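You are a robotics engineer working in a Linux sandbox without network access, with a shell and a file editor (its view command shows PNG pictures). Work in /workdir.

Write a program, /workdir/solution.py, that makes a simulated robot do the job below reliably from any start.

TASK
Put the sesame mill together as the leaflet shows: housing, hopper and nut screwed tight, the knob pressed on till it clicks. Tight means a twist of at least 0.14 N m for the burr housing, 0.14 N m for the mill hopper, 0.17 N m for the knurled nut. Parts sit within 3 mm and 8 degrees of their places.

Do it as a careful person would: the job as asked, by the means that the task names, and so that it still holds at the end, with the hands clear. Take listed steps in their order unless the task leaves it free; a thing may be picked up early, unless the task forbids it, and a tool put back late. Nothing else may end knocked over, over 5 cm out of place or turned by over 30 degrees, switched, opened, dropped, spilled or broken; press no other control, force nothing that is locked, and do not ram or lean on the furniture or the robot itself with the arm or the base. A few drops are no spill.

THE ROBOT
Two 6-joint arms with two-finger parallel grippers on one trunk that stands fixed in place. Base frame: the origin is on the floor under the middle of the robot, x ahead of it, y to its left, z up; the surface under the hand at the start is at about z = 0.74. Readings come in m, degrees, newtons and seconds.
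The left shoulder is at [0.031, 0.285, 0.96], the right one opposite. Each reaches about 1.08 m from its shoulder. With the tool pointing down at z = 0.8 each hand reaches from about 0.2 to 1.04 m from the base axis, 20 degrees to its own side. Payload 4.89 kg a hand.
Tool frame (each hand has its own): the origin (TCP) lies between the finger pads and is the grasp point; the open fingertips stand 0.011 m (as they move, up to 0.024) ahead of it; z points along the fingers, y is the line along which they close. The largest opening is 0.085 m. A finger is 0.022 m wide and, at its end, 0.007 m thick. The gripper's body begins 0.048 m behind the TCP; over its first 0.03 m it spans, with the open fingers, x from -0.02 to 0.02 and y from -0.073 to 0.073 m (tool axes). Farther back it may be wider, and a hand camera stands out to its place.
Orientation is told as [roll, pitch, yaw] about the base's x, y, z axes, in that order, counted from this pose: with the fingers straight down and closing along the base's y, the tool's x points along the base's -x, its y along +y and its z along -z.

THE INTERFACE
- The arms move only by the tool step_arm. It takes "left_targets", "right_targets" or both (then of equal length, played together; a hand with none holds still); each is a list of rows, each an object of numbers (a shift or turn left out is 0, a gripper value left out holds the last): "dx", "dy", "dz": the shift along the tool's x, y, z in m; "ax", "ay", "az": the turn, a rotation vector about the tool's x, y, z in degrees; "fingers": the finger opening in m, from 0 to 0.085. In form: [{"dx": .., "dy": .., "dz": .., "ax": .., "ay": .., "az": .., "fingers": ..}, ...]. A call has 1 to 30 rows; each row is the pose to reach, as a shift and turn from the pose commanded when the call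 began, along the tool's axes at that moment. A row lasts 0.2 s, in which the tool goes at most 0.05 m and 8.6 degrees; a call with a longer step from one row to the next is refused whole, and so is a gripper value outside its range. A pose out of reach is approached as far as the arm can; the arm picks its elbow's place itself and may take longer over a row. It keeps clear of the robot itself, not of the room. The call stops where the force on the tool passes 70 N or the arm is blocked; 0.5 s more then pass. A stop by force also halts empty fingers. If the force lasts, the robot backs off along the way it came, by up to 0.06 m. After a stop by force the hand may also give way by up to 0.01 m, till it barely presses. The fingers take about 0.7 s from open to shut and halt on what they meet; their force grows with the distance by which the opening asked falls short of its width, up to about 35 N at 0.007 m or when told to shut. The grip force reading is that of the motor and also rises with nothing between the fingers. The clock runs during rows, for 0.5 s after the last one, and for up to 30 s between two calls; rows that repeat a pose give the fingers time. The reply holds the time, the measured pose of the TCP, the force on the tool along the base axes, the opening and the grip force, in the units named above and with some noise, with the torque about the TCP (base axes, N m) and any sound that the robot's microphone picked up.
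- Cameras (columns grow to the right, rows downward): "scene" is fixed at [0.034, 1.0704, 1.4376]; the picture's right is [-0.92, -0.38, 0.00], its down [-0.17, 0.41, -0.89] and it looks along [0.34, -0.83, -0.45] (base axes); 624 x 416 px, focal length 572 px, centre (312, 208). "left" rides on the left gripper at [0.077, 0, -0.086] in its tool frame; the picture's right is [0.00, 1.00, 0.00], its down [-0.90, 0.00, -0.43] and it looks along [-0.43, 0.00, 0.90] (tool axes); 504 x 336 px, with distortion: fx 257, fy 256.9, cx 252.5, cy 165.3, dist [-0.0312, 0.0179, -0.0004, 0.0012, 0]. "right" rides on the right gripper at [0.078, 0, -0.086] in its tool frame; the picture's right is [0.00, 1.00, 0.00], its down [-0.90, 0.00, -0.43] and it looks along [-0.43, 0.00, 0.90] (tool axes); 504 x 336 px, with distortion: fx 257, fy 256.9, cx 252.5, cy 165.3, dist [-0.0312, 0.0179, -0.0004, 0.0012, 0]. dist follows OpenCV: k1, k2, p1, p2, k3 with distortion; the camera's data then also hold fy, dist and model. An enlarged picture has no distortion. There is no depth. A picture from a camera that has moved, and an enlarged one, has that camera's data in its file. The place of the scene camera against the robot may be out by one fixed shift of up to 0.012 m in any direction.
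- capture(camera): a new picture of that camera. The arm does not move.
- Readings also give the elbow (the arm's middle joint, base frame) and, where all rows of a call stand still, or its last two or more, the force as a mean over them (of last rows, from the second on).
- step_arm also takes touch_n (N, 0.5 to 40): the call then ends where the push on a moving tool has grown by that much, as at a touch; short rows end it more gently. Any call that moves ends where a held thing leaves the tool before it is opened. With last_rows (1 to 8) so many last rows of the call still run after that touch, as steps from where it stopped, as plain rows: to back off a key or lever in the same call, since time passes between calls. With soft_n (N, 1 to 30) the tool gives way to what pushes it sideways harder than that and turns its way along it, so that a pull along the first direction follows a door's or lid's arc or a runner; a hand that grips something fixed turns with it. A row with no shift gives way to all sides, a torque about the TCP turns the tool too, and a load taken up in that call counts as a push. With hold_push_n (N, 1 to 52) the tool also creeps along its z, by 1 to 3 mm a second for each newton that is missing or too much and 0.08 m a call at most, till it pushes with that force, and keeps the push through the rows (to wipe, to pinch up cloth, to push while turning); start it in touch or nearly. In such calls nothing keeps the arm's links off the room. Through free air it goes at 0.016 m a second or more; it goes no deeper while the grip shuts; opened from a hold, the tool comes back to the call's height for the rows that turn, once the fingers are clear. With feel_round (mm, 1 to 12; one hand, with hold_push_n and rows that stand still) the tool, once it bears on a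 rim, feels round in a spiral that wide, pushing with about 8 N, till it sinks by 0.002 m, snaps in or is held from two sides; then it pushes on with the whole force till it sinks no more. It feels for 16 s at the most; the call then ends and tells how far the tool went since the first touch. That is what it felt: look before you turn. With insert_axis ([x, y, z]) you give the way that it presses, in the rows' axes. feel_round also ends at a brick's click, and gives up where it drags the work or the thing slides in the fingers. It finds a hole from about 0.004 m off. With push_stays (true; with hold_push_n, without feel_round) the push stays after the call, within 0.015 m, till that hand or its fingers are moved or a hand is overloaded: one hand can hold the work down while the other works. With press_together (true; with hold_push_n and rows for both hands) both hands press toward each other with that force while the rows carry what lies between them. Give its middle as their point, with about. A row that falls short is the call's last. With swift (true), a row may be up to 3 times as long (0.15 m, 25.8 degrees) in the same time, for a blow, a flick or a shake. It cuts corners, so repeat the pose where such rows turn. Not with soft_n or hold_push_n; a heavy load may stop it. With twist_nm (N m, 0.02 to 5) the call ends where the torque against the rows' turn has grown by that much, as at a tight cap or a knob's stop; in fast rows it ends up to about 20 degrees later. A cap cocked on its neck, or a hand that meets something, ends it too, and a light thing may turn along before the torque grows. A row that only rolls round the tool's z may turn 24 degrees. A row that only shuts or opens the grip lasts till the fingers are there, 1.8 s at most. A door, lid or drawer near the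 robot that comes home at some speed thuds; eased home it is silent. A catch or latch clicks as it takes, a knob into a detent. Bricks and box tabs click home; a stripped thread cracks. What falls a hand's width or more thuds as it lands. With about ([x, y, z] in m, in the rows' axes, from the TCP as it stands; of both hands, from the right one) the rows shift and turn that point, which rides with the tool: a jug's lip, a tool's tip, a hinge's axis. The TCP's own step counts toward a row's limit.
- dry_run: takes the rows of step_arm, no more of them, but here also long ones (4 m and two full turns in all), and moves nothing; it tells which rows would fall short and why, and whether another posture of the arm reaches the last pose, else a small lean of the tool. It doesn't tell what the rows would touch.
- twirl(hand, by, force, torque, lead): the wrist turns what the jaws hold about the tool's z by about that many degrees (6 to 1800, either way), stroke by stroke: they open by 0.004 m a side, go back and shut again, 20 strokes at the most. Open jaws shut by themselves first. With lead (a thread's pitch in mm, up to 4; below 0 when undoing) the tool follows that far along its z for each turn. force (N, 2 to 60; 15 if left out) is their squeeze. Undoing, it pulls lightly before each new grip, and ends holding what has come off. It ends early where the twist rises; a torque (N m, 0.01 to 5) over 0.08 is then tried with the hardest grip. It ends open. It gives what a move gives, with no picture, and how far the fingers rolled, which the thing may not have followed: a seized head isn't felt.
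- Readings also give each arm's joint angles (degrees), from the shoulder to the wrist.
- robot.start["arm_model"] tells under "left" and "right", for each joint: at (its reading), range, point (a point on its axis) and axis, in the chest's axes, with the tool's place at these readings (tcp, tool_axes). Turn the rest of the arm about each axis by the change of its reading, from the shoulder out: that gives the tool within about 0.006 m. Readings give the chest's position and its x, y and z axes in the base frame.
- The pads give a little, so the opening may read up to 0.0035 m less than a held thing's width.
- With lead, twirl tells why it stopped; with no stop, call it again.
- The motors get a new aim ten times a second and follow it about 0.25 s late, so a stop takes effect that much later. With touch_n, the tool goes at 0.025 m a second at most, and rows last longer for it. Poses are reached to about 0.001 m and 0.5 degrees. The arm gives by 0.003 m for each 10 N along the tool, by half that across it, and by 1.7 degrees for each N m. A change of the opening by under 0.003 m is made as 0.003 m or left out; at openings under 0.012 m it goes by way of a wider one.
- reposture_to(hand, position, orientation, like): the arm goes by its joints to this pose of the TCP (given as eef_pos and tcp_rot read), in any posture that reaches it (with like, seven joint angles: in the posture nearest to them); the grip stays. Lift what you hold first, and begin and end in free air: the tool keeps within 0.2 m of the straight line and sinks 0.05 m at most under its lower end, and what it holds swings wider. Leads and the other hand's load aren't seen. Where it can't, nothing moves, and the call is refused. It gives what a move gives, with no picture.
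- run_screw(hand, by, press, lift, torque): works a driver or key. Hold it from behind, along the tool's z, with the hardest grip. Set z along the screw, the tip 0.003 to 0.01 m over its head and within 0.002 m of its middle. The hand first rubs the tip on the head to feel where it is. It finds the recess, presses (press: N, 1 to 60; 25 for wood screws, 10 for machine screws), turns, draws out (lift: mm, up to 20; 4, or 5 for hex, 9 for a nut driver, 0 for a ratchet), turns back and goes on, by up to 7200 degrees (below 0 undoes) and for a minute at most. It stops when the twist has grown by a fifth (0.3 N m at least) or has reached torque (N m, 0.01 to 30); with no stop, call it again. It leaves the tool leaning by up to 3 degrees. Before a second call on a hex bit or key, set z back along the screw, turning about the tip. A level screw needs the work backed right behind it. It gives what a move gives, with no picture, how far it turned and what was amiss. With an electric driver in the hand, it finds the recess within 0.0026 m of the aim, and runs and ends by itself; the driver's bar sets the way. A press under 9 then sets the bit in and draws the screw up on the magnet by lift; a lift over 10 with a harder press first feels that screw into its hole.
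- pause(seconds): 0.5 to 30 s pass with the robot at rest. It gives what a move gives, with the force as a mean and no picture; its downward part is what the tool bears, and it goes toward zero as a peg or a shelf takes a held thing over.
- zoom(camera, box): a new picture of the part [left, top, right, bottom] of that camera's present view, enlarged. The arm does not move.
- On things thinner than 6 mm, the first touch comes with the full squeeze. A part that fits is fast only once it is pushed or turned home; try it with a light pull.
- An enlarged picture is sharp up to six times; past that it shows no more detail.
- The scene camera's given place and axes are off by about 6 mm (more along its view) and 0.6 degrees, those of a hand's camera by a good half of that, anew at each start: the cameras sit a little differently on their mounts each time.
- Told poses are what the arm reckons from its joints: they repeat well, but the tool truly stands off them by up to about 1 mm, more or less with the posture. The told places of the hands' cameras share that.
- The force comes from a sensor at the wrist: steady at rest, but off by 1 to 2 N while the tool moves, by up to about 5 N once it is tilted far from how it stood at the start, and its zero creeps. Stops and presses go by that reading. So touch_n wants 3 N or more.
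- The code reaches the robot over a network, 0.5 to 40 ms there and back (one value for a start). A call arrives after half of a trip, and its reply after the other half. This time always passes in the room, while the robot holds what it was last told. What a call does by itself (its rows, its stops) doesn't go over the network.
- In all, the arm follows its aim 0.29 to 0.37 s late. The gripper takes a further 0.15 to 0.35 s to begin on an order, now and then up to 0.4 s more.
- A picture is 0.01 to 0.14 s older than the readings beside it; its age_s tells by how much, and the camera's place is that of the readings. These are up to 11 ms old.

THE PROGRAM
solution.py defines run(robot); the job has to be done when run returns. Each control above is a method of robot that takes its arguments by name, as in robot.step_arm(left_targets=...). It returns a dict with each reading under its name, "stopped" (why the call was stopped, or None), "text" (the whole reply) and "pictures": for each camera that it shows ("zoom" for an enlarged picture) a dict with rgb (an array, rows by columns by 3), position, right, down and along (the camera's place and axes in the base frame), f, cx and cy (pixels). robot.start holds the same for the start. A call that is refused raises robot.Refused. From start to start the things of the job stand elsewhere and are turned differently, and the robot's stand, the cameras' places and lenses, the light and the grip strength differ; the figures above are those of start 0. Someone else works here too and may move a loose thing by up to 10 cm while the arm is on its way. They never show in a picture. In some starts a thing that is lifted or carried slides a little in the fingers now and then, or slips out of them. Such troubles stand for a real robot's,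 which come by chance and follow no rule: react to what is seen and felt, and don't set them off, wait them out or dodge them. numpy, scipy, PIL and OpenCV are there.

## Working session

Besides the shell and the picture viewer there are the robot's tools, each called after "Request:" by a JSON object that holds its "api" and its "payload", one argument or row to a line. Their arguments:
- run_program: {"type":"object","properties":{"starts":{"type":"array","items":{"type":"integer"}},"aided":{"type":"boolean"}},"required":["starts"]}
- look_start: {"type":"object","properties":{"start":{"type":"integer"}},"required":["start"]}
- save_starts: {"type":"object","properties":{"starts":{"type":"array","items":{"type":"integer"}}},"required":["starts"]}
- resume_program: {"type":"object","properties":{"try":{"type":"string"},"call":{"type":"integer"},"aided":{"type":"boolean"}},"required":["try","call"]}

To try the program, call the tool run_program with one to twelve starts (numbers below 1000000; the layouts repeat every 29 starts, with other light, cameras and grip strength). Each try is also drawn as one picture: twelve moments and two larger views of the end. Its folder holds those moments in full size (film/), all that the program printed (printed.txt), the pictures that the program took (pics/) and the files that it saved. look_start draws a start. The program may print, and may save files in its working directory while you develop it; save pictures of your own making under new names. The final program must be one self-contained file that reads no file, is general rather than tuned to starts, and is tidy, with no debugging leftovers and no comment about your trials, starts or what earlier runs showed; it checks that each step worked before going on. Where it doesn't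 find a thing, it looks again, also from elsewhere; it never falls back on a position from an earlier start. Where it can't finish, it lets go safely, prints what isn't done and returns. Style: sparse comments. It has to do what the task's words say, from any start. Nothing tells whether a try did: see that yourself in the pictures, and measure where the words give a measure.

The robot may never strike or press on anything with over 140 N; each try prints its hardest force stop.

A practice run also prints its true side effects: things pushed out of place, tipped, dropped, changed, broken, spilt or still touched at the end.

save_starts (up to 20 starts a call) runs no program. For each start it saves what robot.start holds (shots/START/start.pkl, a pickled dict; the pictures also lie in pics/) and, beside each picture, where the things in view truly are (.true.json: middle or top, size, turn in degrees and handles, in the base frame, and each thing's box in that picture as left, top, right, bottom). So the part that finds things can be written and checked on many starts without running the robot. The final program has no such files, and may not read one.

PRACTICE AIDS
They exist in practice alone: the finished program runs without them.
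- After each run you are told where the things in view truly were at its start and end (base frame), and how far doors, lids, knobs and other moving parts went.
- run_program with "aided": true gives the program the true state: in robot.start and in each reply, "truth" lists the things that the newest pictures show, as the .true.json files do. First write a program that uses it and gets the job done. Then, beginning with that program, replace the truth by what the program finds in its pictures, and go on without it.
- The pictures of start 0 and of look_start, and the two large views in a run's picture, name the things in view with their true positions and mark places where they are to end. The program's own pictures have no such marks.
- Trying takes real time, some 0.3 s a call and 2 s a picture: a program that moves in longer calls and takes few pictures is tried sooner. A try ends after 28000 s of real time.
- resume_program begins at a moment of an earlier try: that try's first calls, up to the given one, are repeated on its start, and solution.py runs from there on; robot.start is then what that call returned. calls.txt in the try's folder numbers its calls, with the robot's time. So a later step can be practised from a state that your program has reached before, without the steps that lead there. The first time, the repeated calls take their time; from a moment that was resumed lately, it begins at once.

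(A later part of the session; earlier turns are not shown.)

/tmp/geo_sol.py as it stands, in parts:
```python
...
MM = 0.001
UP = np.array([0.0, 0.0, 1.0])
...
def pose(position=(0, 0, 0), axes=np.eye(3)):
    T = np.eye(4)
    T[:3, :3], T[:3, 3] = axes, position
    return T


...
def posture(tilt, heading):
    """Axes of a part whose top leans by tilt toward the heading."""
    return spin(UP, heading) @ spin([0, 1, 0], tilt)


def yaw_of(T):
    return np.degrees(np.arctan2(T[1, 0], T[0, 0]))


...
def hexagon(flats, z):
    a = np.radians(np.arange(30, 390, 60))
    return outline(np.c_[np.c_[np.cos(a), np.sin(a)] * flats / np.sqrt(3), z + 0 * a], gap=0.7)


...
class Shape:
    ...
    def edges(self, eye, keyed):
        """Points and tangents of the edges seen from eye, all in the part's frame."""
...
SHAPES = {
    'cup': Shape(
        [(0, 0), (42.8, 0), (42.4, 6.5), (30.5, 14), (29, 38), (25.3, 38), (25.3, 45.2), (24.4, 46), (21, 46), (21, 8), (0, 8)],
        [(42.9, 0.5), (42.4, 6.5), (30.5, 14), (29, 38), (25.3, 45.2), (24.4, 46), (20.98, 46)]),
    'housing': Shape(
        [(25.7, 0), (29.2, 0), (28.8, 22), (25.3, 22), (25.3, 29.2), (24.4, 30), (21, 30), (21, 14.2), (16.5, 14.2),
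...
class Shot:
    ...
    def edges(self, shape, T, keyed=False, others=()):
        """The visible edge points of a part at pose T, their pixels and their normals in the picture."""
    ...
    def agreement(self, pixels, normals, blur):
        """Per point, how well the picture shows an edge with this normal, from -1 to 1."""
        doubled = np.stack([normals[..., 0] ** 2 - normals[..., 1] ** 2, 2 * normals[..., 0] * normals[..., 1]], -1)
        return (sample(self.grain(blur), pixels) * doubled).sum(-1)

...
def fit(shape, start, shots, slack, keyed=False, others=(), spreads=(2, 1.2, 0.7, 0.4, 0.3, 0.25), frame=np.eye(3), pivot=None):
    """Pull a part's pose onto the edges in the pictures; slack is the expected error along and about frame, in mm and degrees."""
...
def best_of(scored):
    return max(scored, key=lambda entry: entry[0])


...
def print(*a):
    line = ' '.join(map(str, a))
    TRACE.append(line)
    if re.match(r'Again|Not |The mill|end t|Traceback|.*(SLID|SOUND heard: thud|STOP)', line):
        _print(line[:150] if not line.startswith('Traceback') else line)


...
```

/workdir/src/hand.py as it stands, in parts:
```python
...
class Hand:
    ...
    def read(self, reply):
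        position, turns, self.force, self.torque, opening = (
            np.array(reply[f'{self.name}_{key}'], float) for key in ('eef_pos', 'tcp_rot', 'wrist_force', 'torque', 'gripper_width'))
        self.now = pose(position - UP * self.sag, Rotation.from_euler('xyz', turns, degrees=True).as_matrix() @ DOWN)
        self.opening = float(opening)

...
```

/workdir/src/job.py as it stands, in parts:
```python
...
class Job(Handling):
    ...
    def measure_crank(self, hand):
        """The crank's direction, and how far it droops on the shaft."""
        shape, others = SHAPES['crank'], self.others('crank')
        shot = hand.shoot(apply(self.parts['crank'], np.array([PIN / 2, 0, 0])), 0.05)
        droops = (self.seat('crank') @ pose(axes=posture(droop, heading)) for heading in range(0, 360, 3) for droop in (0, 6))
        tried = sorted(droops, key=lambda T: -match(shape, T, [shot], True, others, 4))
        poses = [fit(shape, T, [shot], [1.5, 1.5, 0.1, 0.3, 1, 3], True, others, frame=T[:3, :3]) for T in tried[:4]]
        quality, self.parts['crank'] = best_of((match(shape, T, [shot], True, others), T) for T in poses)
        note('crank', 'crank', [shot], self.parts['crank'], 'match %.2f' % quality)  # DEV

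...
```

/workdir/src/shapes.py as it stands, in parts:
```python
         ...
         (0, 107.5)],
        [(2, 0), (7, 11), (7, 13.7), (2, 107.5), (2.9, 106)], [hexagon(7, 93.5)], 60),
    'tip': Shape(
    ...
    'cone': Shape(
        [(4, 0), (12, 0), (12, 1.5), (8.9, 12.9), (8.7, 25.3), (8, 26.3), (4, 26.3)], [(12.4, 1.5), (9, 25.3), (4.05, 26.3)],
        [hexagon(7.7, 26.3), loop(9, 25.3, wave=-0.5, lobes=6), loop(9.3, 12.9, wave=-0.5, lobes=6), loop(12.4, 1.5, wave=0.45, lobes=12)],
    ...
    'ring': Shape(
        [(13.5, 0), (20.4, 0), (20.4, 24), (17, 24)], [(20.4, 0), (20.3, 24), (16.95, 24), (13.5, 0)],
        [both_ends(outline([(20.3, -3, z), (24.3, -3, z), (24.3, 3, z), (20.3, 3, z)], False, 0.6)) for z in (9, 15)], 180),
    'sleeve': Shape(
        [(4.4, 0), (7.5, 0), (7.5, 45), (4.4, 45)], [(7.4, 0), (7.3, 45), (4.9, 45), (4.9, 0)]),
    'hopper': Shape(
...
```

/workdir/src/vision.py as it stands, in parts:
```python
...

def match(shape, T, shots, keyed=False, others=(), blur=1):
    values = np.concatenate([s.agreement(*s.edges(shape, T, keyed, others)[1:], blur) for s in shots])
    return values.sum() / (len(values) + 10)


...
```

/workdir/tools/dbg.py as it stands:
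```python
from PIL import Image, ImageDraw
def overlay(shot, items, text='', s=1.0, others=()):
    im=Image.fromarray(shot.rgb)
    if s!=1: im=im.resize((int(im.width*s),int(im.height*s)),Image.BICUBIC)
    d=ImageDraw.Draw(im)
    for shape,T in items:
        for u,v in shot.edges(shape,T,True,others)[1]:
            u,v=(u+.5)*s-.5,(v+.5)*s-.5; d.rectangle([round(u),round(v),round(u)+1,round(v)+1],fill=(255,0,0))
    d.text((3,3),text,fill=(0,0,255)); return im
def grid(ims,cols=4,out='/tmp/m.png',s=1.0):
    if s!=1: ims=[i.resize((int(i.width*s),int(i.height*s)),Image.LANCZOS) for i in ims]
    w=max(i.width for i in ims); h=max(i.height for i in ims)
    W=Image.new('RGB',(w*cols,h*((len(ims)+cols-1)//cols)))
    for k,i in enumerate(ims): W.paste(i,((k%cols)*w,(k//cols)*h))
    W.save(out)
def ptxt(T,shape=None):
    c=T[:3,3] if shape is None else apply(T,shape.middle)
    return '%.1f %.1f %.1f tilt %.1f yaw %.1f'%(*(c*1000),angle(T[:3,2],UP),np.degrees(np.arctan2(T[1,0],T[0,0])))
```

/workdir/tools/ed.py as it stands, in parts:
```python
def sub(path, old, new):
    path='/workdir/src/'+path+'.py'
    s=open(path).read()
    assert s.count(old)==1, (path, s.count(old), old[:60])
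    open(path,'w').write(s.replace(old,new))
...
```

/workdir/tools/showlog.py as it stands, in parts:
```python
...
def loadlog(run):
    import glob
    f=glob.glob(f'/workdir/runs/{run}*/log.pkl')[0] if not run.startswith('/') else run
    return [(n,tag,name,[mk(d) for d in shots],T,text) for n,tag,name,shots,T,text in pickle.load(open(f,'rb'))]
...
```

```bash
cd /workdir && cat src/dev.py && cat tools/ed.py tools/build.py && cat tools/geo.py && cat exp/f1.py && cat exp/n1.py
```

```text
# ---- dev wrapper
import re, pickle, base64, zlib, traceback, io
from PIL import Image, ImageDraw
np.set_printoptions(suppress=True, linewidth=200)
LOG = []
COUNT = [0]
NAMES = dict(cup='mill cup', shaft='mill shaft', cone='cone burr', ring='ring burr', sleeve='spacer sleeve', lid='hopper lid', crank='mill crank',
             housing='burr housing', hopper='mill hopper', nut='knurled nut', knob='crank knob')


def ptxt(T):
    return '(%.1f %.1f %.1f t%.1f>%.0f y%.1f)' % (*(T[:3, 3] * 1000), angle(T[:3, 2], UP), np.degrees(np.arctan2(T[1, 2], T[0, 2])), yaw_of(T))


def note(tag, name, shots, T, text='', quiet=False):
    if not quiet:
        print('[%d]' % COUNT[0], tag, name, '' if T is None else ptxt(T), text)
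    LOG.append((COUNT[0], tag, name, [{k: v for k, v in s.__dict__.items() if k != 'cache'} for s in shots], T, text))


class Proxy:
    def __init__(self, robot):
        self.__dict__['r'] = robot

    def __getattr__(self, k):
        v = getattr(self.r, k)
        if k in ('start', 'Refused'):
            return v

        def f(**a):
            COUNT[0] += 1
            o = v(**a)
            CLOCK[0] = o.get('t', CLOCK[0])
            if o['stopped'] and 'as much as was asked' not in o['stopped'] and 'amount asked' not in o['stopped']:
                print('[%d] STOP' % COUNT[0], o['stopped'][:200])
            for line in o['text'].split('\n'):
                if 'heard' in line.lower():
                    print('[%d] SOUND' % COUNT[0], line[:200])
            return o
        return f


CLOCK = [0]


def snapshot(job, tag):
    state = dict(count=COUNT[0], job={k: v for k, v in job.__dict__.items() if k not in ('hands', 'fixtures', 'left', 'right')},
                 fixtures=[(s.back, s.half) for s in job.fixtures],
                 hands=[{k: v for k, v in h.__dict__.items() if k not in ('robot', 'links')} for h in job.hands])
    pickle.dump(state, open('state_%s.pkl' % tag, 'wb'))
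    print('[%d] snapshot %s t=%.0f' % (COUNT[0], tag, CLOCK[0]))


def restore(job):
    state = pickle.loads(zlib.decompress(base64.b64decode(STATE)))
    COUNT[0] = state['count']
    job.__dict__.update(state['job'])
    for h, d in zip(job.hands, state['hands']):
        h.__dict__.update(d)
    job.fixtures = [Solid(inv(b), *half) for b, half in state['fixtures']]


def resume(job, left):
    if STATE:
        restore(job)
    return [name for name in left if name not in job.mill]


def true_survey(job):
    have = {t['name']: t for t in job.left.robot.start['truth']}
    job.fixtures = []
    best = min(TRUTH, key=lambda L: sum(np.abs(np.array(L[n]['centre']) - have[n]['centre']).sum() for n in have if n in L))
    for k, n in NAMES.items():
        if n not in best:
            continue
        t = best[n]
        R = spin(UP, t['yaw']) if t['tilt'] < 45 else posture(t['tilt'], t['yaw'])
        job.parts[k] = pose(t['centre'], R) @ pose(-SHAPES[k].middle - ([0.032, 0, 0.003] if k == 'crank' else np.zeros(3)))
    for n in ('burr board', 'crank board'):
        job.boards.append((*best[n]['centre'][:2], best[n]['yaw'] + 90))
    t = best['mill leaflet']
    job.fixtures.append(Solid(pose(t['centre'], spin(UP, t['yaw'] + 90) @ spin([0, 1, 0], 36)) @ pose((0.1, 0, 0)), 0.1, 0.21, 0.165))
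    job.fixtures.append(Solid(pose((t['centre'][0] + 1.19, 0, 1)), 1, 3, 3))


_print = print
TRACE = []


def print(*a):
    line = ' '.join(map(str, a))
    TRACE.append(line)
    if re.match(r'Again|Not |The mill|end t|Traceback|.*(SLID|SOUND heard: thud|STOP)', line):
        _print(line[:150] if not line.startswith('Traceback') else line)


def run(robot):
    if STATE:
        robot.start.update(pickle.loads(zlib.decompress(base64.b64decode(MODEL))))
    try:
        main(Proxy(robot))
    except Exception:
        print(traceback.format_exc())
    finally:
        print('end t=%.0f calls=%d' % (CLOCK[0], COUNT[0]))
        pickle.dump(LOG, open('log.pkl', 'wb'))
        open('trace.txt', 'w').write('\n'.join(TRACE) + '\n')
def sub(path, old, new):
    path='/workdir/src/'+path+'.py'
    s=open(path).read()
    assert s.count(old)==1, (path, s.count(old), old[:60])
    open(path,'w').write(s.replace(old,new))
def span(path, a, b, new):
    path='/workdir/src/'+path+'.py'
    s=open(path).read(); assert s.count(a)==1,(path,s.count(a),a); i=s.index(a); j=s.index(b,i) if b else len(s)
    open(path,'w').write(s[:i]+new+s[j:])
import sys, pickle, zlib, base64, re, argparse
a=argparse.ArgumentParser(); a.add_argument('--exp'); a.add_argument('--state'); a.add_argument('--final',action='store_true'); a.add_argument('--out',default='/workdir/solution.py')
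a=a.parse_args()
import os
parts=[p for p in ['kin','shapes','vision','hand','survey','scene','search','job'] if os.path.exists(f'/workdir/src/{p}.py')]
s=''.join(open(f'/workdir/src/{p}.py').read() for p in parts)
enc=lambda o: repr(base64.b64encode(zlib.compress(pickle.dumps(o))).decode())
if a.final:
    s=''.join(l for l in s.splitlines(True) if not l.rstrip().endswith('# DEV'))
else:
    s=s.replace('def run(robot):','def main(robot):')
    s+=open('/workdir/src/dev.py').read()
    exec(open('/workdir/tools/truth.py').read())
    st=pickle.load(open('/workdir/shots/0/start.pkl','rb'))
    pics={h:dict(st['pictures'][h],rgb=st['pictures'][h]['rgb']*0) for h in('left','right')}
    s+='\nMODEL = '+enc({'arm_model':st['arm_model'],'pictures':pics,'chest position':st['chest position']})+'\n'
    if a.exp:
        s+='TRUTH = pickle.loads(zlib.decompress(base64.b64decode(%s)))\n'%enc([load(i) for i in range(29)])
    s+='STATE = '+(enc(pickle.load(open(a.state,'rb'))) if a.state else 'None')+'\n'
    if a.exp: s+='\n\n'+open(a.exp).read()
open(a.out,'w').write(s)
compile(s,'solution.py','exec')
"""geometric dry run with true places and stubbed vision: finds reach and route failures"""
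import sys, time
args=sys.argv[1:]; sys.argv=['x']
exec(open('/workdir/tools/mock.py').read().split("if __name__")[0])
import io, contextlib
class M2(Mock):
    def step_arm(s,**k):
        job=s.job; h=next(h for h in job.hands if h.name+'_targets' in k); A=s.T[h.name]; y0=yaw_of(A@pose(axes=DOWN))
        for r in k[h.name+'_targets']:
            B=A@pose([r.get(x,0) for x in('dx','dy','dz')],spin([r.get(x,0) for x in('ax','ay','az')],1))
            sl=h.links.slack(B)
            if sl<s.low[0]: s.low=(sl,s.step,h.name,ptxt(B@pose(axes=DOWN)),sys._getframe(2).f_code.co_name,sys._getframe(3).f_code.co_name)
            if job.boards and sl>=2:
                g=job.room(h,[B],job.body(h),job.fixtures[:2])
                if g<s.gap[0]: s.gap=(g,s.step)
        o=Mock.step_arm(s,**{a:b for a,b in k.items() if a!='twist_nm'})
        r=k[h.name+'_targets'][-1]
        if 'fingers' in r:
            s.w[h.name]=r['fingers'] if r['fingers']>0 else width_of(s.want)
        if 'touch_n' in k and h.part and h.part!='cup':
            place=job.place_of(h.part); L=s.T[h.name]@h.held
            stop=place[2]+(THREADS[h.part][1]*MM if h.part in THREADS else 0)
            if np.linalg.norm(L[:2,3]-place[:2])<0.005 and L[2,3]<stop:
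                s.T[h.name]=shifted(s.T[h.name],UP*(stop-L[2,3])); s.turn=0
                o=s.reply(); o['stopped']='as much as was asked'; return o
        o=s.reply()
        if 'touch_n' in k and s.step=='knob' and not h.part: o['stopped']='as much as was asked' if s.w[h.name]<0.02 else None
        if 'hold_push_n' in k and s.step=='knob': o['text']='heard: snap'
        if h.part in THREADS and h.part in job.mill:
            if 'twist_nm' in k:
                s.turn+=(y0-yaw_of(s.T[h.name]@pose(axes=DOWN))+30)%360-30
                if s.turn>(2400 if h.part=='nut' else 530):
                    o['stopped']='amount asked'
                    if h.part!='nut': h.held=h.held@pose((0,0,-0.004))
            if s.turn>(2400 if h.part=='nut' else 530): o[h.name+'_torque']=[0,0,0.25]
        return o
for i in (map(int,args) if args else range(29)):
    m=M2(i); job=Job(m); m.job=job; m.low=(99,); m.gap=(9,); m.turn=0; m.step='prep'; t=time.time()
    G['TRUTH']=[load(i)]; G['snapshot']=lambda *a:None
    m.start['truth']=list(load(i).values())
    try: true_survey(job)
    except KeyError:
        job.fixtures=[Solid(pose((1.087,0.095,0.873),spin([0,1,0],36))@pose((0.1,0,0)),0.1,0.21,0.165),Solid(pose((2.277,0,1)),1,3,3)]
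    def locate(hand,name):
        middle=middle_of(name,job.parts[name]); top=middle+UP*SHAPES[name].height/2*abs(job.parts[name][2,2])
        job.travel(hand,job.view_from_above(hand,top,0.165)); job.travel(hand,job.view_from_above(hand,middle,0.19+(0.054 if name=='shaft' else 0),-3)); m.want=name
    job.locate=locate; job.measure_mill=lambda h:True; job.measure_shaft=job.measure_crank=job.inspect=lambda h:None; job.confirm=lambda h,n:None
    out=io.StringIO()
    try:
        with contextlib.redirect_stdout(out):
            job.draw_near()
            for name in ORDER:
                m.step=name; job.fit_part(name)
            for h in job.hands: job.park(h)
        res='ok'
    except Failure as e: res='FAIL %s %s'%(m.step,e)
    L=out.getvalue().split('\n')
    if os.environ.get('V'): print('\n'.join(l for l in L if re.search(os.environ['V'],l)))
    print(i,res,'rows',m.rows,'calls',m.n,'slack',np.round(m.low[0]),m.low[1:],'leaflet %.0f'%(m.gap[0]*1000),m.gap[1:],[l.split()[2]+l.split()[5] for l in L if 'gripped' in l and 'merit' in l and float(l.split()[5])<12],[l for l in L if 'Again' in l][:2],'%.0fs'%(time.time()-t),flush=True)
def main(robot):
    job = Job(robot)
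    job.prepare()
    snapshot(job, 'pre_housing')
    print('missing', [n for n in ORDER if n not in job.parts])
def main(robot):
    job = Job(robot)
    restore(job)
    SEATS['crank'] = 120.9
    for name in ('hopper', 'lid', 'crank'):
        job.fit_part(name)
    self = job
    hand = self.fetch('nut')
    helper = self.other(hand)
    self.bring(hand)
    snapshot(self, 'nut_on')
    self.mill.append('nut')
    self.parts['nut'] = self.seat('nut')
    middle = yaw_of(self.parts['crank'])
    fork = backed(self.seat('crank', middle) @ pose((0.057, 0, 0), facing(180, 52)), 0.014)
    self.travel(helper, backed(fork, 0.05), 0.04)
    helper.follow([fork], touch_n=4)
    helper.grip(0.016)
    seat, (pitch, start), total, stopped = self.place_of('nut'), THREADS['nut'], 0, False

    def truth():
        r = robot.capture(camera='scene')
        T = {t['name']: t for t in r.get('truth', [])}
        return ' '.join('%s%.0f/%.0f' % (k[0], T[NAMES[k]]['yaw'], T[NAMES[k]]['centre'][2] * 1000) for k in ('nut', 'shaft', 'crank') if NAMES[k] in T)
    _print(truth())
    while total < 2040:
        if wrap(hand.yaw - middle + 75, 400) < 15:
            self.regrip(hand, seat + UP * max(start - pitch * total / 360, 0) * MM, middle, middle + 75)
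        stopped, gain = hand.roll(wrap(hand.yaw - middle) + 75, twist_nm=0.2)
        total += gain
        if stopped:
            _print('stopped', total)
    _print(round(total), truth())
    snapshot(self, 'near')
    high = 0
    while total < 2700 and high < 3:
        self.regrip(hand, seat + UP * max(start - pitch * total / 360, 0) * MM, middle, middle + 75)
        row = []
        for k in range(15):
            total += hand.roll(10, pace=0.3, rest=1)[1]
            row.append('%.2f' % hand.torque[2])
            high += hand.torque[2] > 0.18
            if high >= 4:
                break
        _print(round(total), ' '.join(row), truth())
    self.regrip(hand, seat, middle, middle - 60)
    row = []
    for k in range(12):
        hand.roll(-8, pace=0.3, rest=1)
        row.append('%.2f' % hand.torque[2])
    _print('back', ' '.join(row), truth())
```

View /workdir/start0/pics/000_scene.png

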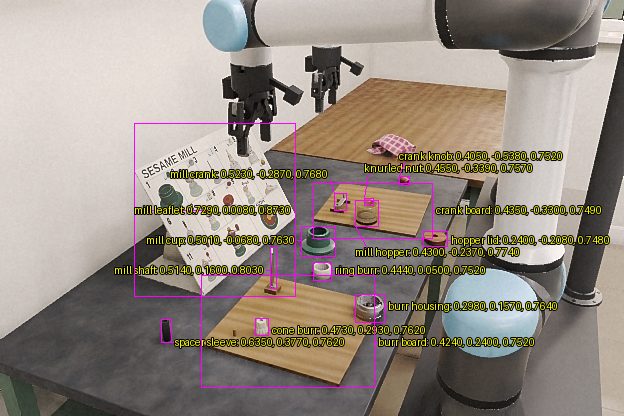

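```bash
cd /workdir && ls runs/034_start13 runs/034_start13/* | head -50; grep -n "STOP\|Again\|thud" runs/034_start13/trace.txt | head -20; grep -n -i "left the" runs/*/calls.txt | head; sed -n 1,5p runs/034_start13/calls.txt; nproc; cat tools/mock.py tools/showlog.py tools/truth.py
```

```text
runs/034_start13/calls.txt
runs/034_start13/film.png
runs/034_start13/log.pkl
runs/034_start13/printed.txt
runs/034_start13/solution.py
runs/034_start13/state_hopper_on.pkl
runs/034_start13/state_housing_on.pkl
runs/034_start13/state_pre_cone.pkl
runs/034_start13/state_pre_crank.pkl
runs/034_start13/state_pre_hopper.pkl
runs/034_start13/state_pre_housing.pkl
runs/034_start13/state_pre_lid.pkl
runs/034_start13/state_pre_nut.pkl
runs/034_start13/state_pre_ring.pkl
runs/034_start13/state_pre_shaft.pkl
runs/034_start13/state_pre_sleeve.pkl
runs/034_start13/trace.txt

runs/034_start13:
calls.txt
film
film.png
log.pkl
pics
printed.txt
solution.py
state_hopper_on.pkl
state_housing_on.pkl
state_pre_cone.pkl
state_pre_crank.pkl
state_pre_hopper.pkl
state_pre_housing.pkl
state_pre_lid.pkl
state_pre_nut.pkl
state_pre_ring.pkl
state_pre_shaft.pkl
state_pre_sleeve.pkl
trace.txt

runs/034_start13/film:
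00_0s.png
01_24s.png
02_70s.png
03_95s.png
04_158s.png
05_225s.png
06_279s.png
07_390s.png
08_483s.png
09_595s.png
81:[308] STOP stopped in row 3 (right hand): the held thing left the tool; the commanded pose is now the measured one
82:Again: the nut slipped out.
92:Again: the nut is not where it was.
99:[431] SOUND heard: thud
101:[432] SOUND heard: thud
104:Again: the nut is not where it was.
111:Again: the nut was not found.
119:Again: the nut was not found.
1 1.6 s step_arm
2 1.6 s capture
3 3.6 s step_arm
4 3.6 s capture
5 5.7 s step_arm
2
"""kinematic mock with a crude renderer: catches crashes before real runs"""
import sys, pickle, os, numpy as np
G={}
exec(compile(open(os.environ.get('SOL','/workdir/solution.py')).read(),'solution.py','exec'),G)
G['print']=G['_print']
globals().update({k:v for k,v in G.items() if not k.startswith('__')})
exec(open('/workdir/tools/truth.py').read())
G['likeness']=lambda *a:1.0
class Mock:
    class Refused(Exception): pass
    def __init__(s,i):
        s.start=pickle.load(open(f'/workdir/shots/{i}/start.pkl','rb')); s.truth=load(i); s.start['truth']=list(s.truth.values())
        s.T={h:pose(s.start[h+'_eef_pos'],Rotation.from_euler('xyz',s.start[h+'_tcp_rot'],degrees=True).as_matrix()@DOWN) for h in('left','right')}
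        s.m={h:inv(s.T[h])@pose(s.start['pictures'][h]['position'],camera_axes(s.start['pictures'][h])) for h in s.T}
        s.w={h:0.085 for h in s.T}; s.n=0; s.rows=0; s.pics=0
        s.parts={}
        for k,n in NAMES.items():
            if n in s.truth:
                t=s.truth[n]; R=spin(UP,t['yaw']) if t['tilt']<45 else posture(t['tilt'],t['yaw'])
                s.parts[k]=pose(t['centre'],R)@pose(-SHAPES[k].middle-([0.032,0,0.003] if k=='crank' else np.zeros(3)))
        s.held={}
    def reply(s):
        o=dict(stopped=None,text='',pictures={},t=0)
        for h,T in s.T.items():
            o.update({h+'_eef_pos':T[:3,3].tolist(),h+'_tcp_rot':Rotation.from_matrix(T[:3,:3]@DOWN).as_euler('xyz',degrees=True).tolist(),h+'_wrist_force':[0,0,0],h+'_torque':[0,0,0],h+'_gripper_width':s.w[h],h+'_finger_force':0,h+'_mean force':[0,0,0]})
        return o
    def step_arm(s,**k):
        s.n+=1
        for h in s.T:
            rows=k.get(h+'_targets')
            if not rows: continue
            assert len(rows)<=30; s.rows+=len(rows)
            A=s.T[h]; P=A
            for r in rows:
                B=A@pose([r.get(x,0) for x in('dx','dy','dz')],spin([r.get(x,0) for x in('ax','ay','az')],1))
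                t=turn_of(P[:3,:3].T@B[:3,:3])
                assert np.linalg.norm(B[:3,3]-P[:3,3])<=0.05 and np.linalg.norm(t)<=(24 if np.hypot(*t[:2])<1e-2 else 8.6),(r,t)
                P=B
                if 'fingers' in r:
                    s.w[h]=r['fingers']
                    near=[n for n,T in s.parts.items() if n in GRIPS and np.linalg.norm(apply(inv(B),apply(T,UP*GRIPS[n][1]*MM))-[0,0,0.02])<0.015 and s.w[h]<GRIPS[n][0]*MM]
                    if h in s.held and s.w[h]>GRIPS[s.held[h][0]][0]*MM: del s.held[h]
                    elif h not in s.held and near: s.held[h]=(near[-1],inv(B)@s.parts[near[-1]])
                    if h in s.held: s.w[h]=GRIPS[s.held[h][0]][0]*MM
                if h in s.held: s.parts[s.held[h][0]]=B@s.held[h][1]
            s.T[h]=P
        o=s.reply()
        if 'twist_nm' in k:
            s.tw=getattr(s,'tw',0)+1
            if s.tw%3==0: o['stopped']='the torque grew by the amount asked'
        return o
    def pause(s,**k): return s.reply()
    def twirl(s,**k): return s.reply()
    def pic(s,h,f,c):
        s.pics+=1
        C=s.T[h]@s.m[h]; p=dict(position=C[:3,3],right=C[:3,0],down=C[:3,1],along=C[:3,2],f=f,cx=c[0],cy=c[1],rgb=np.zeros((332,504,3),np.uint8))
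        sh=Shot(p,C,s.T[h],s.w[h]); im=np.full((332,504,3),60,np.uint8)
        a=np.linspace(0,2*np.pi,73); quads=[]
        for j,(n,T) in enumerate(s.parts.items()):
            u=sh.project(apply(T,SHAPES[n].middle))
            if np.abs(u-[252,166]).max()>900: continue
            sec=SHAPES[n].section
            for (r0,z0),(r1,z1) in zip(sec,np.roll(sec,-1,0)):
                P0=apply(T,np.c_[r0*np.cos(a),r0*np.sin(a),z0+0*a]); P1=apply(T,np.c_[r1*np.cos(a),r1*np.sin(a),z1+0*a])
                Q=np.stack([P0[:-1],P0[1:],P1[1:],P1[:-1]],1); N=np.c_[(z1-z0)*np.cos(a[1:]),(z1-z0)*np.sin(a[1:]),(r0-r1)+0*a[1:]]@T[:3,:3].T; N=unit(N)
                for q,nn in zip(Q,N):
                    if nn@(sh.eye-q.mean(0))>0: quads.append((-np.linalg.norm(q.mean(0)-sh.eye),sh.project(q),140+60*nn[2]+int(z0*900)%50))
        for d,q,c in sorted(quads,key=lambda t:t[0]): cv2.fillConvexPoly(im,np.int32(np.clip(q,-9000,9000)*16),(c,c,c),cv2.LINE_8,4)
        p['rgb']=im; return p
    def capture(s,camera): return dict(stopped=None,text='',pictures={camera:s.pic(camera,257.,(252.5,165.3))})
    def zoom(s,camera,box):
        k=504/(box[2]-box[0]); assert box[0]>=0 and box[1]>=0 and box[2]<=504 and box[3]<=336,box
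        return dict(stopped=None,text='',pictures={'zoom':s.pic(camera,257.*k,((252.5-box[0])*k,(165.3-box[1])*k))})
if __name__=='__main__':
    os.makedirs('/tmp/mock',exist_ok=True); os.chdir('/tmp/mock')
    for i in sys.argv[1:]:
        m=Mock(int(i)); G['COUNT'][0]=0; G['run'](m); print('calls',m.n,'rows',m.rows,'pics',m.pics)
import sys,pickle
src=''.join(open(f'/workdir/src/{p}.py').read() for p in ['kin','shapes','vision'])
exec(src); exec(open('/workdir/tools/dbg.py').read())
def mk(d):
    s=Shot.__new__(Shot); s.__dict__.update(d); s.cache={}; return s
def loadlog(run):
    import glob
    f=glob.glob(f'/workdir/runs/{run}*/log.pkl')[0] if not run.startswith('/') else run
    return [(n,tag,name,[mk(d) for d in shots],T,text) for n,tag,name,shots,T,text in pickle.load(open(f,'rb'))]
if __name__=='__main__':
    import argparse,re
    a=argparse.ArgumentParser(); a.add_argument('run',nargs='+'); a.add_argument('-k',default=''); a.add_argument('-c',type=int,default=3); a.add_argument('-s',type=float,default=1); a.add_argument('-n',action='store_true')
    a=a.parse_args(); ims=[]
    for run in a.run:
      for n,tag,name,shots,T,text in loadlog(run):
        lab=f'{n} {tag} {name}'
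        if re.search(a.k,lab):
            for s in shots: ims.append(overlay(s,[(SHAPES[name],T)] if name in SHAPES and T is not None and not a.n else [],run[-7:]+' '+lab+' '+text[:12]))
    print(len(ims)); grid(ims,a.c,s=a.s)
import json,collections
def load(i):
    T={}
    for c in ['scene','left','right']:
        for t in json.load(open(f'/workdir/shots/{i}/pics/000_{c}.true.json'))['things']: T[t['name']]=t
    return T
```

```bash
cd /workdir && cp -r src /tmp/src_v1 && cat > /tmp/e1.py <<'EOF'
exec(open('/workdir/tools/ed.py').read())
# shapes
sub('shapes', "[(2, 0), (7, 11), (7, 13.7), (2, 107.5), (2.9, 106)], [hexagon(7, 93.5)], 60),", "[(1.7, 0.2), (7, 11.9), (7, 13.5), (2, 107.5), (2.9, 106)], [hexagon(7, 93.5)], 60),")
sub('shapes', "[(12.4, 1.5), (9, 25.3), (4.05, 26.3)],", "[(12.4, 1.5), (9, 25.3), (4.05, 26.3)],")
sub('shapes', "[(20.4, 0), (20.3, 24), (16.95, 24), (13.5, 0)],", "[(20.4, 1), (20.2, 23.9), (16.95, 24), (13.6, 0.8)],")
sub('shapes', "[(4.4, 0), (7.5, 0), (7.5, 45), (4.4, 45)], [(7.4, 0), (7.3, 45), (4.9, 45), (4.9, 0)]),",
 "[(4.4, 0), (6.9, 0), (7.45, 0.8), (7.45, 44.2), (7, 45), (4.4, 45)], [(7.4, 0.8), (7.15, 44.9), (4.9, 45), (4.9, 0)]),")
# vision
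sub('vision', """def match(shape, T, shots, keyed=False, others=(), blur=1):
    values = np.concatenate([s.agreement(*s.edges(shape, T, keyed, others)[1:], blur) for s in shots])
    return values.sum() / (len(values) + 10)""",
"""def match(shape, T, shots, keyed=False, others=(), blur=1, least=0):
    \"\"\"The mean agreement along the visible edges, counted over at least so many points.\"\"\"
    values = np.concatenate([s.agreement(*s.edges(shape, T, keyed, others)[1:], blur) for s in shots])
    return values.sum() / max(len(values) + 10, least)""")
sub('job', "tried = sorted(droops, key=lambda T: -match(shape, T, [shot], True, others, 4))", "tried = sorted(droops, key=lambda T: -match(shape, T, [shot], True, others, 4, 260))")
sub('job', "quality, self.parts['crank'] = best_of((match(shape, T, [shot], True, others), T) for T in poses)", "quality, self.parts['crank'] = best_of((match(shape, T, [shot], True, others, least=260), T) for T in poses)")
EOF
python /tmp/e1.py && cat > /tmp/t_crank.py <<'EOF'
import sys; sys.argv=['x']
exec(open('/workdir/tools/showlog.py').read().split("if __name__")[0])
import glob
for run in sorted(glob.glob('/workdir/runs/03[2-6]*/log.pkl')):
    for n,tag,name,shots,T0,text in loadlog(run):
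        if tag!='crank': continue
        shape=SHAPES['crank']; shot=shots[0]
        base=T0[:3,3]
        for least in (0,260):
            droops=(pose(base,posture(d,h)) for h in range(0,360,3) for d in (0,6))
            tried=sorted(droops,key=lambda T:-match(shape,T,[shot],True,(),4,least))
            poses=[fit(shape,T,[shot],[1.5,1.5,0.1,0.3,1,3],True,(),frame=T[:3,:3]) for T in tried[:4]]
            q,T=max(((match(shape,T,[shot],True,least=least),T) for T in poses),key=lambda e:e[0])
            print(run[14:26],n,least,'was %.0f'%yaw_of(T0),'now %.0f q %.2f'%(yaw_of(T),q),len(shot.edges(shape,T,True)[0]))
EOF
python /tmp/t_crank.py; python tools/showlog.py 034_start13 -k "locate nut|held nut|glance" -c 4 -s 0.7
```

```text
032_start0/l 347 0 was 93 now 93 q 0.70 268
032_start0/l 347 260 was 93 now 93 q 0.70 268
032_start0/l 535 0 was 90 now 90 q 0.40 270
032_start0/l 535 260 was 90 now 90 q 0.40 270
034_start15/ 323 0 was 95 now 95 q 0.68 267
034_start15/ 323 260 was 95 now 95 q 0.68 267
034_start15/ 453 0 was 93 now 92 q 0.40 270
034_start15/ 453 260 was 93 now 92 q 0.40 270
034_start18/ 307 0 was 94 now 94 q 0.69 268
034_start18/ 307 260 was 94 now 94 q 0.69 268
034_start18/ 437 0 was 92 now 91 q 0.41 269
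034_start18/ 437 260 was 92 now 91 q 0.41 269
034_start8/l 353 0 was -45 now 140 q 0.65 267
034_start8/l 353 260 was -45 now 140 q 0.66 267
035_start18/ 286 0 was 95 now 95 q 0.68 264
035_start18/ 286 260 was 95 now 95 q 0.68 264
036_start18/ 294 0 was 95 now 95 q 0.68 267
036_start18/ 294 260 was 95 now 95 q 0.68 267
50
```

```bash
cd /workdir && cat > /tmp/t_crank.py <<'EOF'
import sys; sys.argv=['x']
exec(open('/workdir/tools/showlog.py').read().split("if __name__")[0])
L=loadlog('034_start8')
mill=[T for n,tag,name,shots,T,text in L if tag=='mill' and n<353][-1]
axis=mill[:3,3]-UP*0.1037
S={'cup': 0, 'housing': 38.2, 'shaft': 39.2, 'cone': 53, 'ring': 52.4, 'sleeve': 77.8, 'hopper': 60.6, 'lid': 103.7}
others=[(SHAPES[k],pose(axis+UP*v*MM)) for k,v in S.items()]
for n,tag,name,shots,T0,text in L:
    if tag!='crank': continue
    shape=SHAPES['crank']; shot=shots[0]
    base=axis+UP*0.1234
    print(base,T0[:3,3])
    for least in (0,260):
        droops=(pose(base,posture(d,h)) for h in range(0,360,3) for d in (0,6))
        tried=sorted(droops,key=lambda T:-match(shape,T,[shot],True,others,4,least))
        print([(round(yaw_of(T)),round(match(shape,T,[shot],True,others,4,least),2)) for T in tried[:8]])
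        poses=[fit(shape,T,[shot],[1.5,1.5,0.1,0.3,1,3],True,others,frame=T[:3,:3]) for T in tried[:4]]
        q,T=max(((match(shape,T,[shot],True,others,least=least),T) for T in poses),key=lambda e:e[0])
        print(n,least,'was %.0f'%yaw_of(T0),'now %.0f q %.2f'%(yaw_of(T),q),len(shot.edges(shape,T,True)[0]))
EOF
python /tmp/t_crank.py
```

```text
[0.8150689  0.02631623 0.86187247] [0.81333687 0.02763473 0.86190177]
[(141, np.float64(0.51)), (141, np.float64(0.48)), (138, np.float64(0.44)), (-39, np.float64(0.4)), (-42, np.float64(0.39)), (-36, np.float64(0.39)), (-45, np.float64(0.39)), (-48, np.float64(0.39))]
353 0 was -45 now -39 q 0.66 156
[(141, np.float64(0.51)), (141, np.float64(0.48)), (138, np.float64(0.44)), (138, np.float64(0.38)), (132, np.float64(0.33)), (135, np.float64(0.33)), (129, np.float64(0.31)), (150, np.float64(0.31))]
353 260 was -45 now 140 q 0.65 267
```

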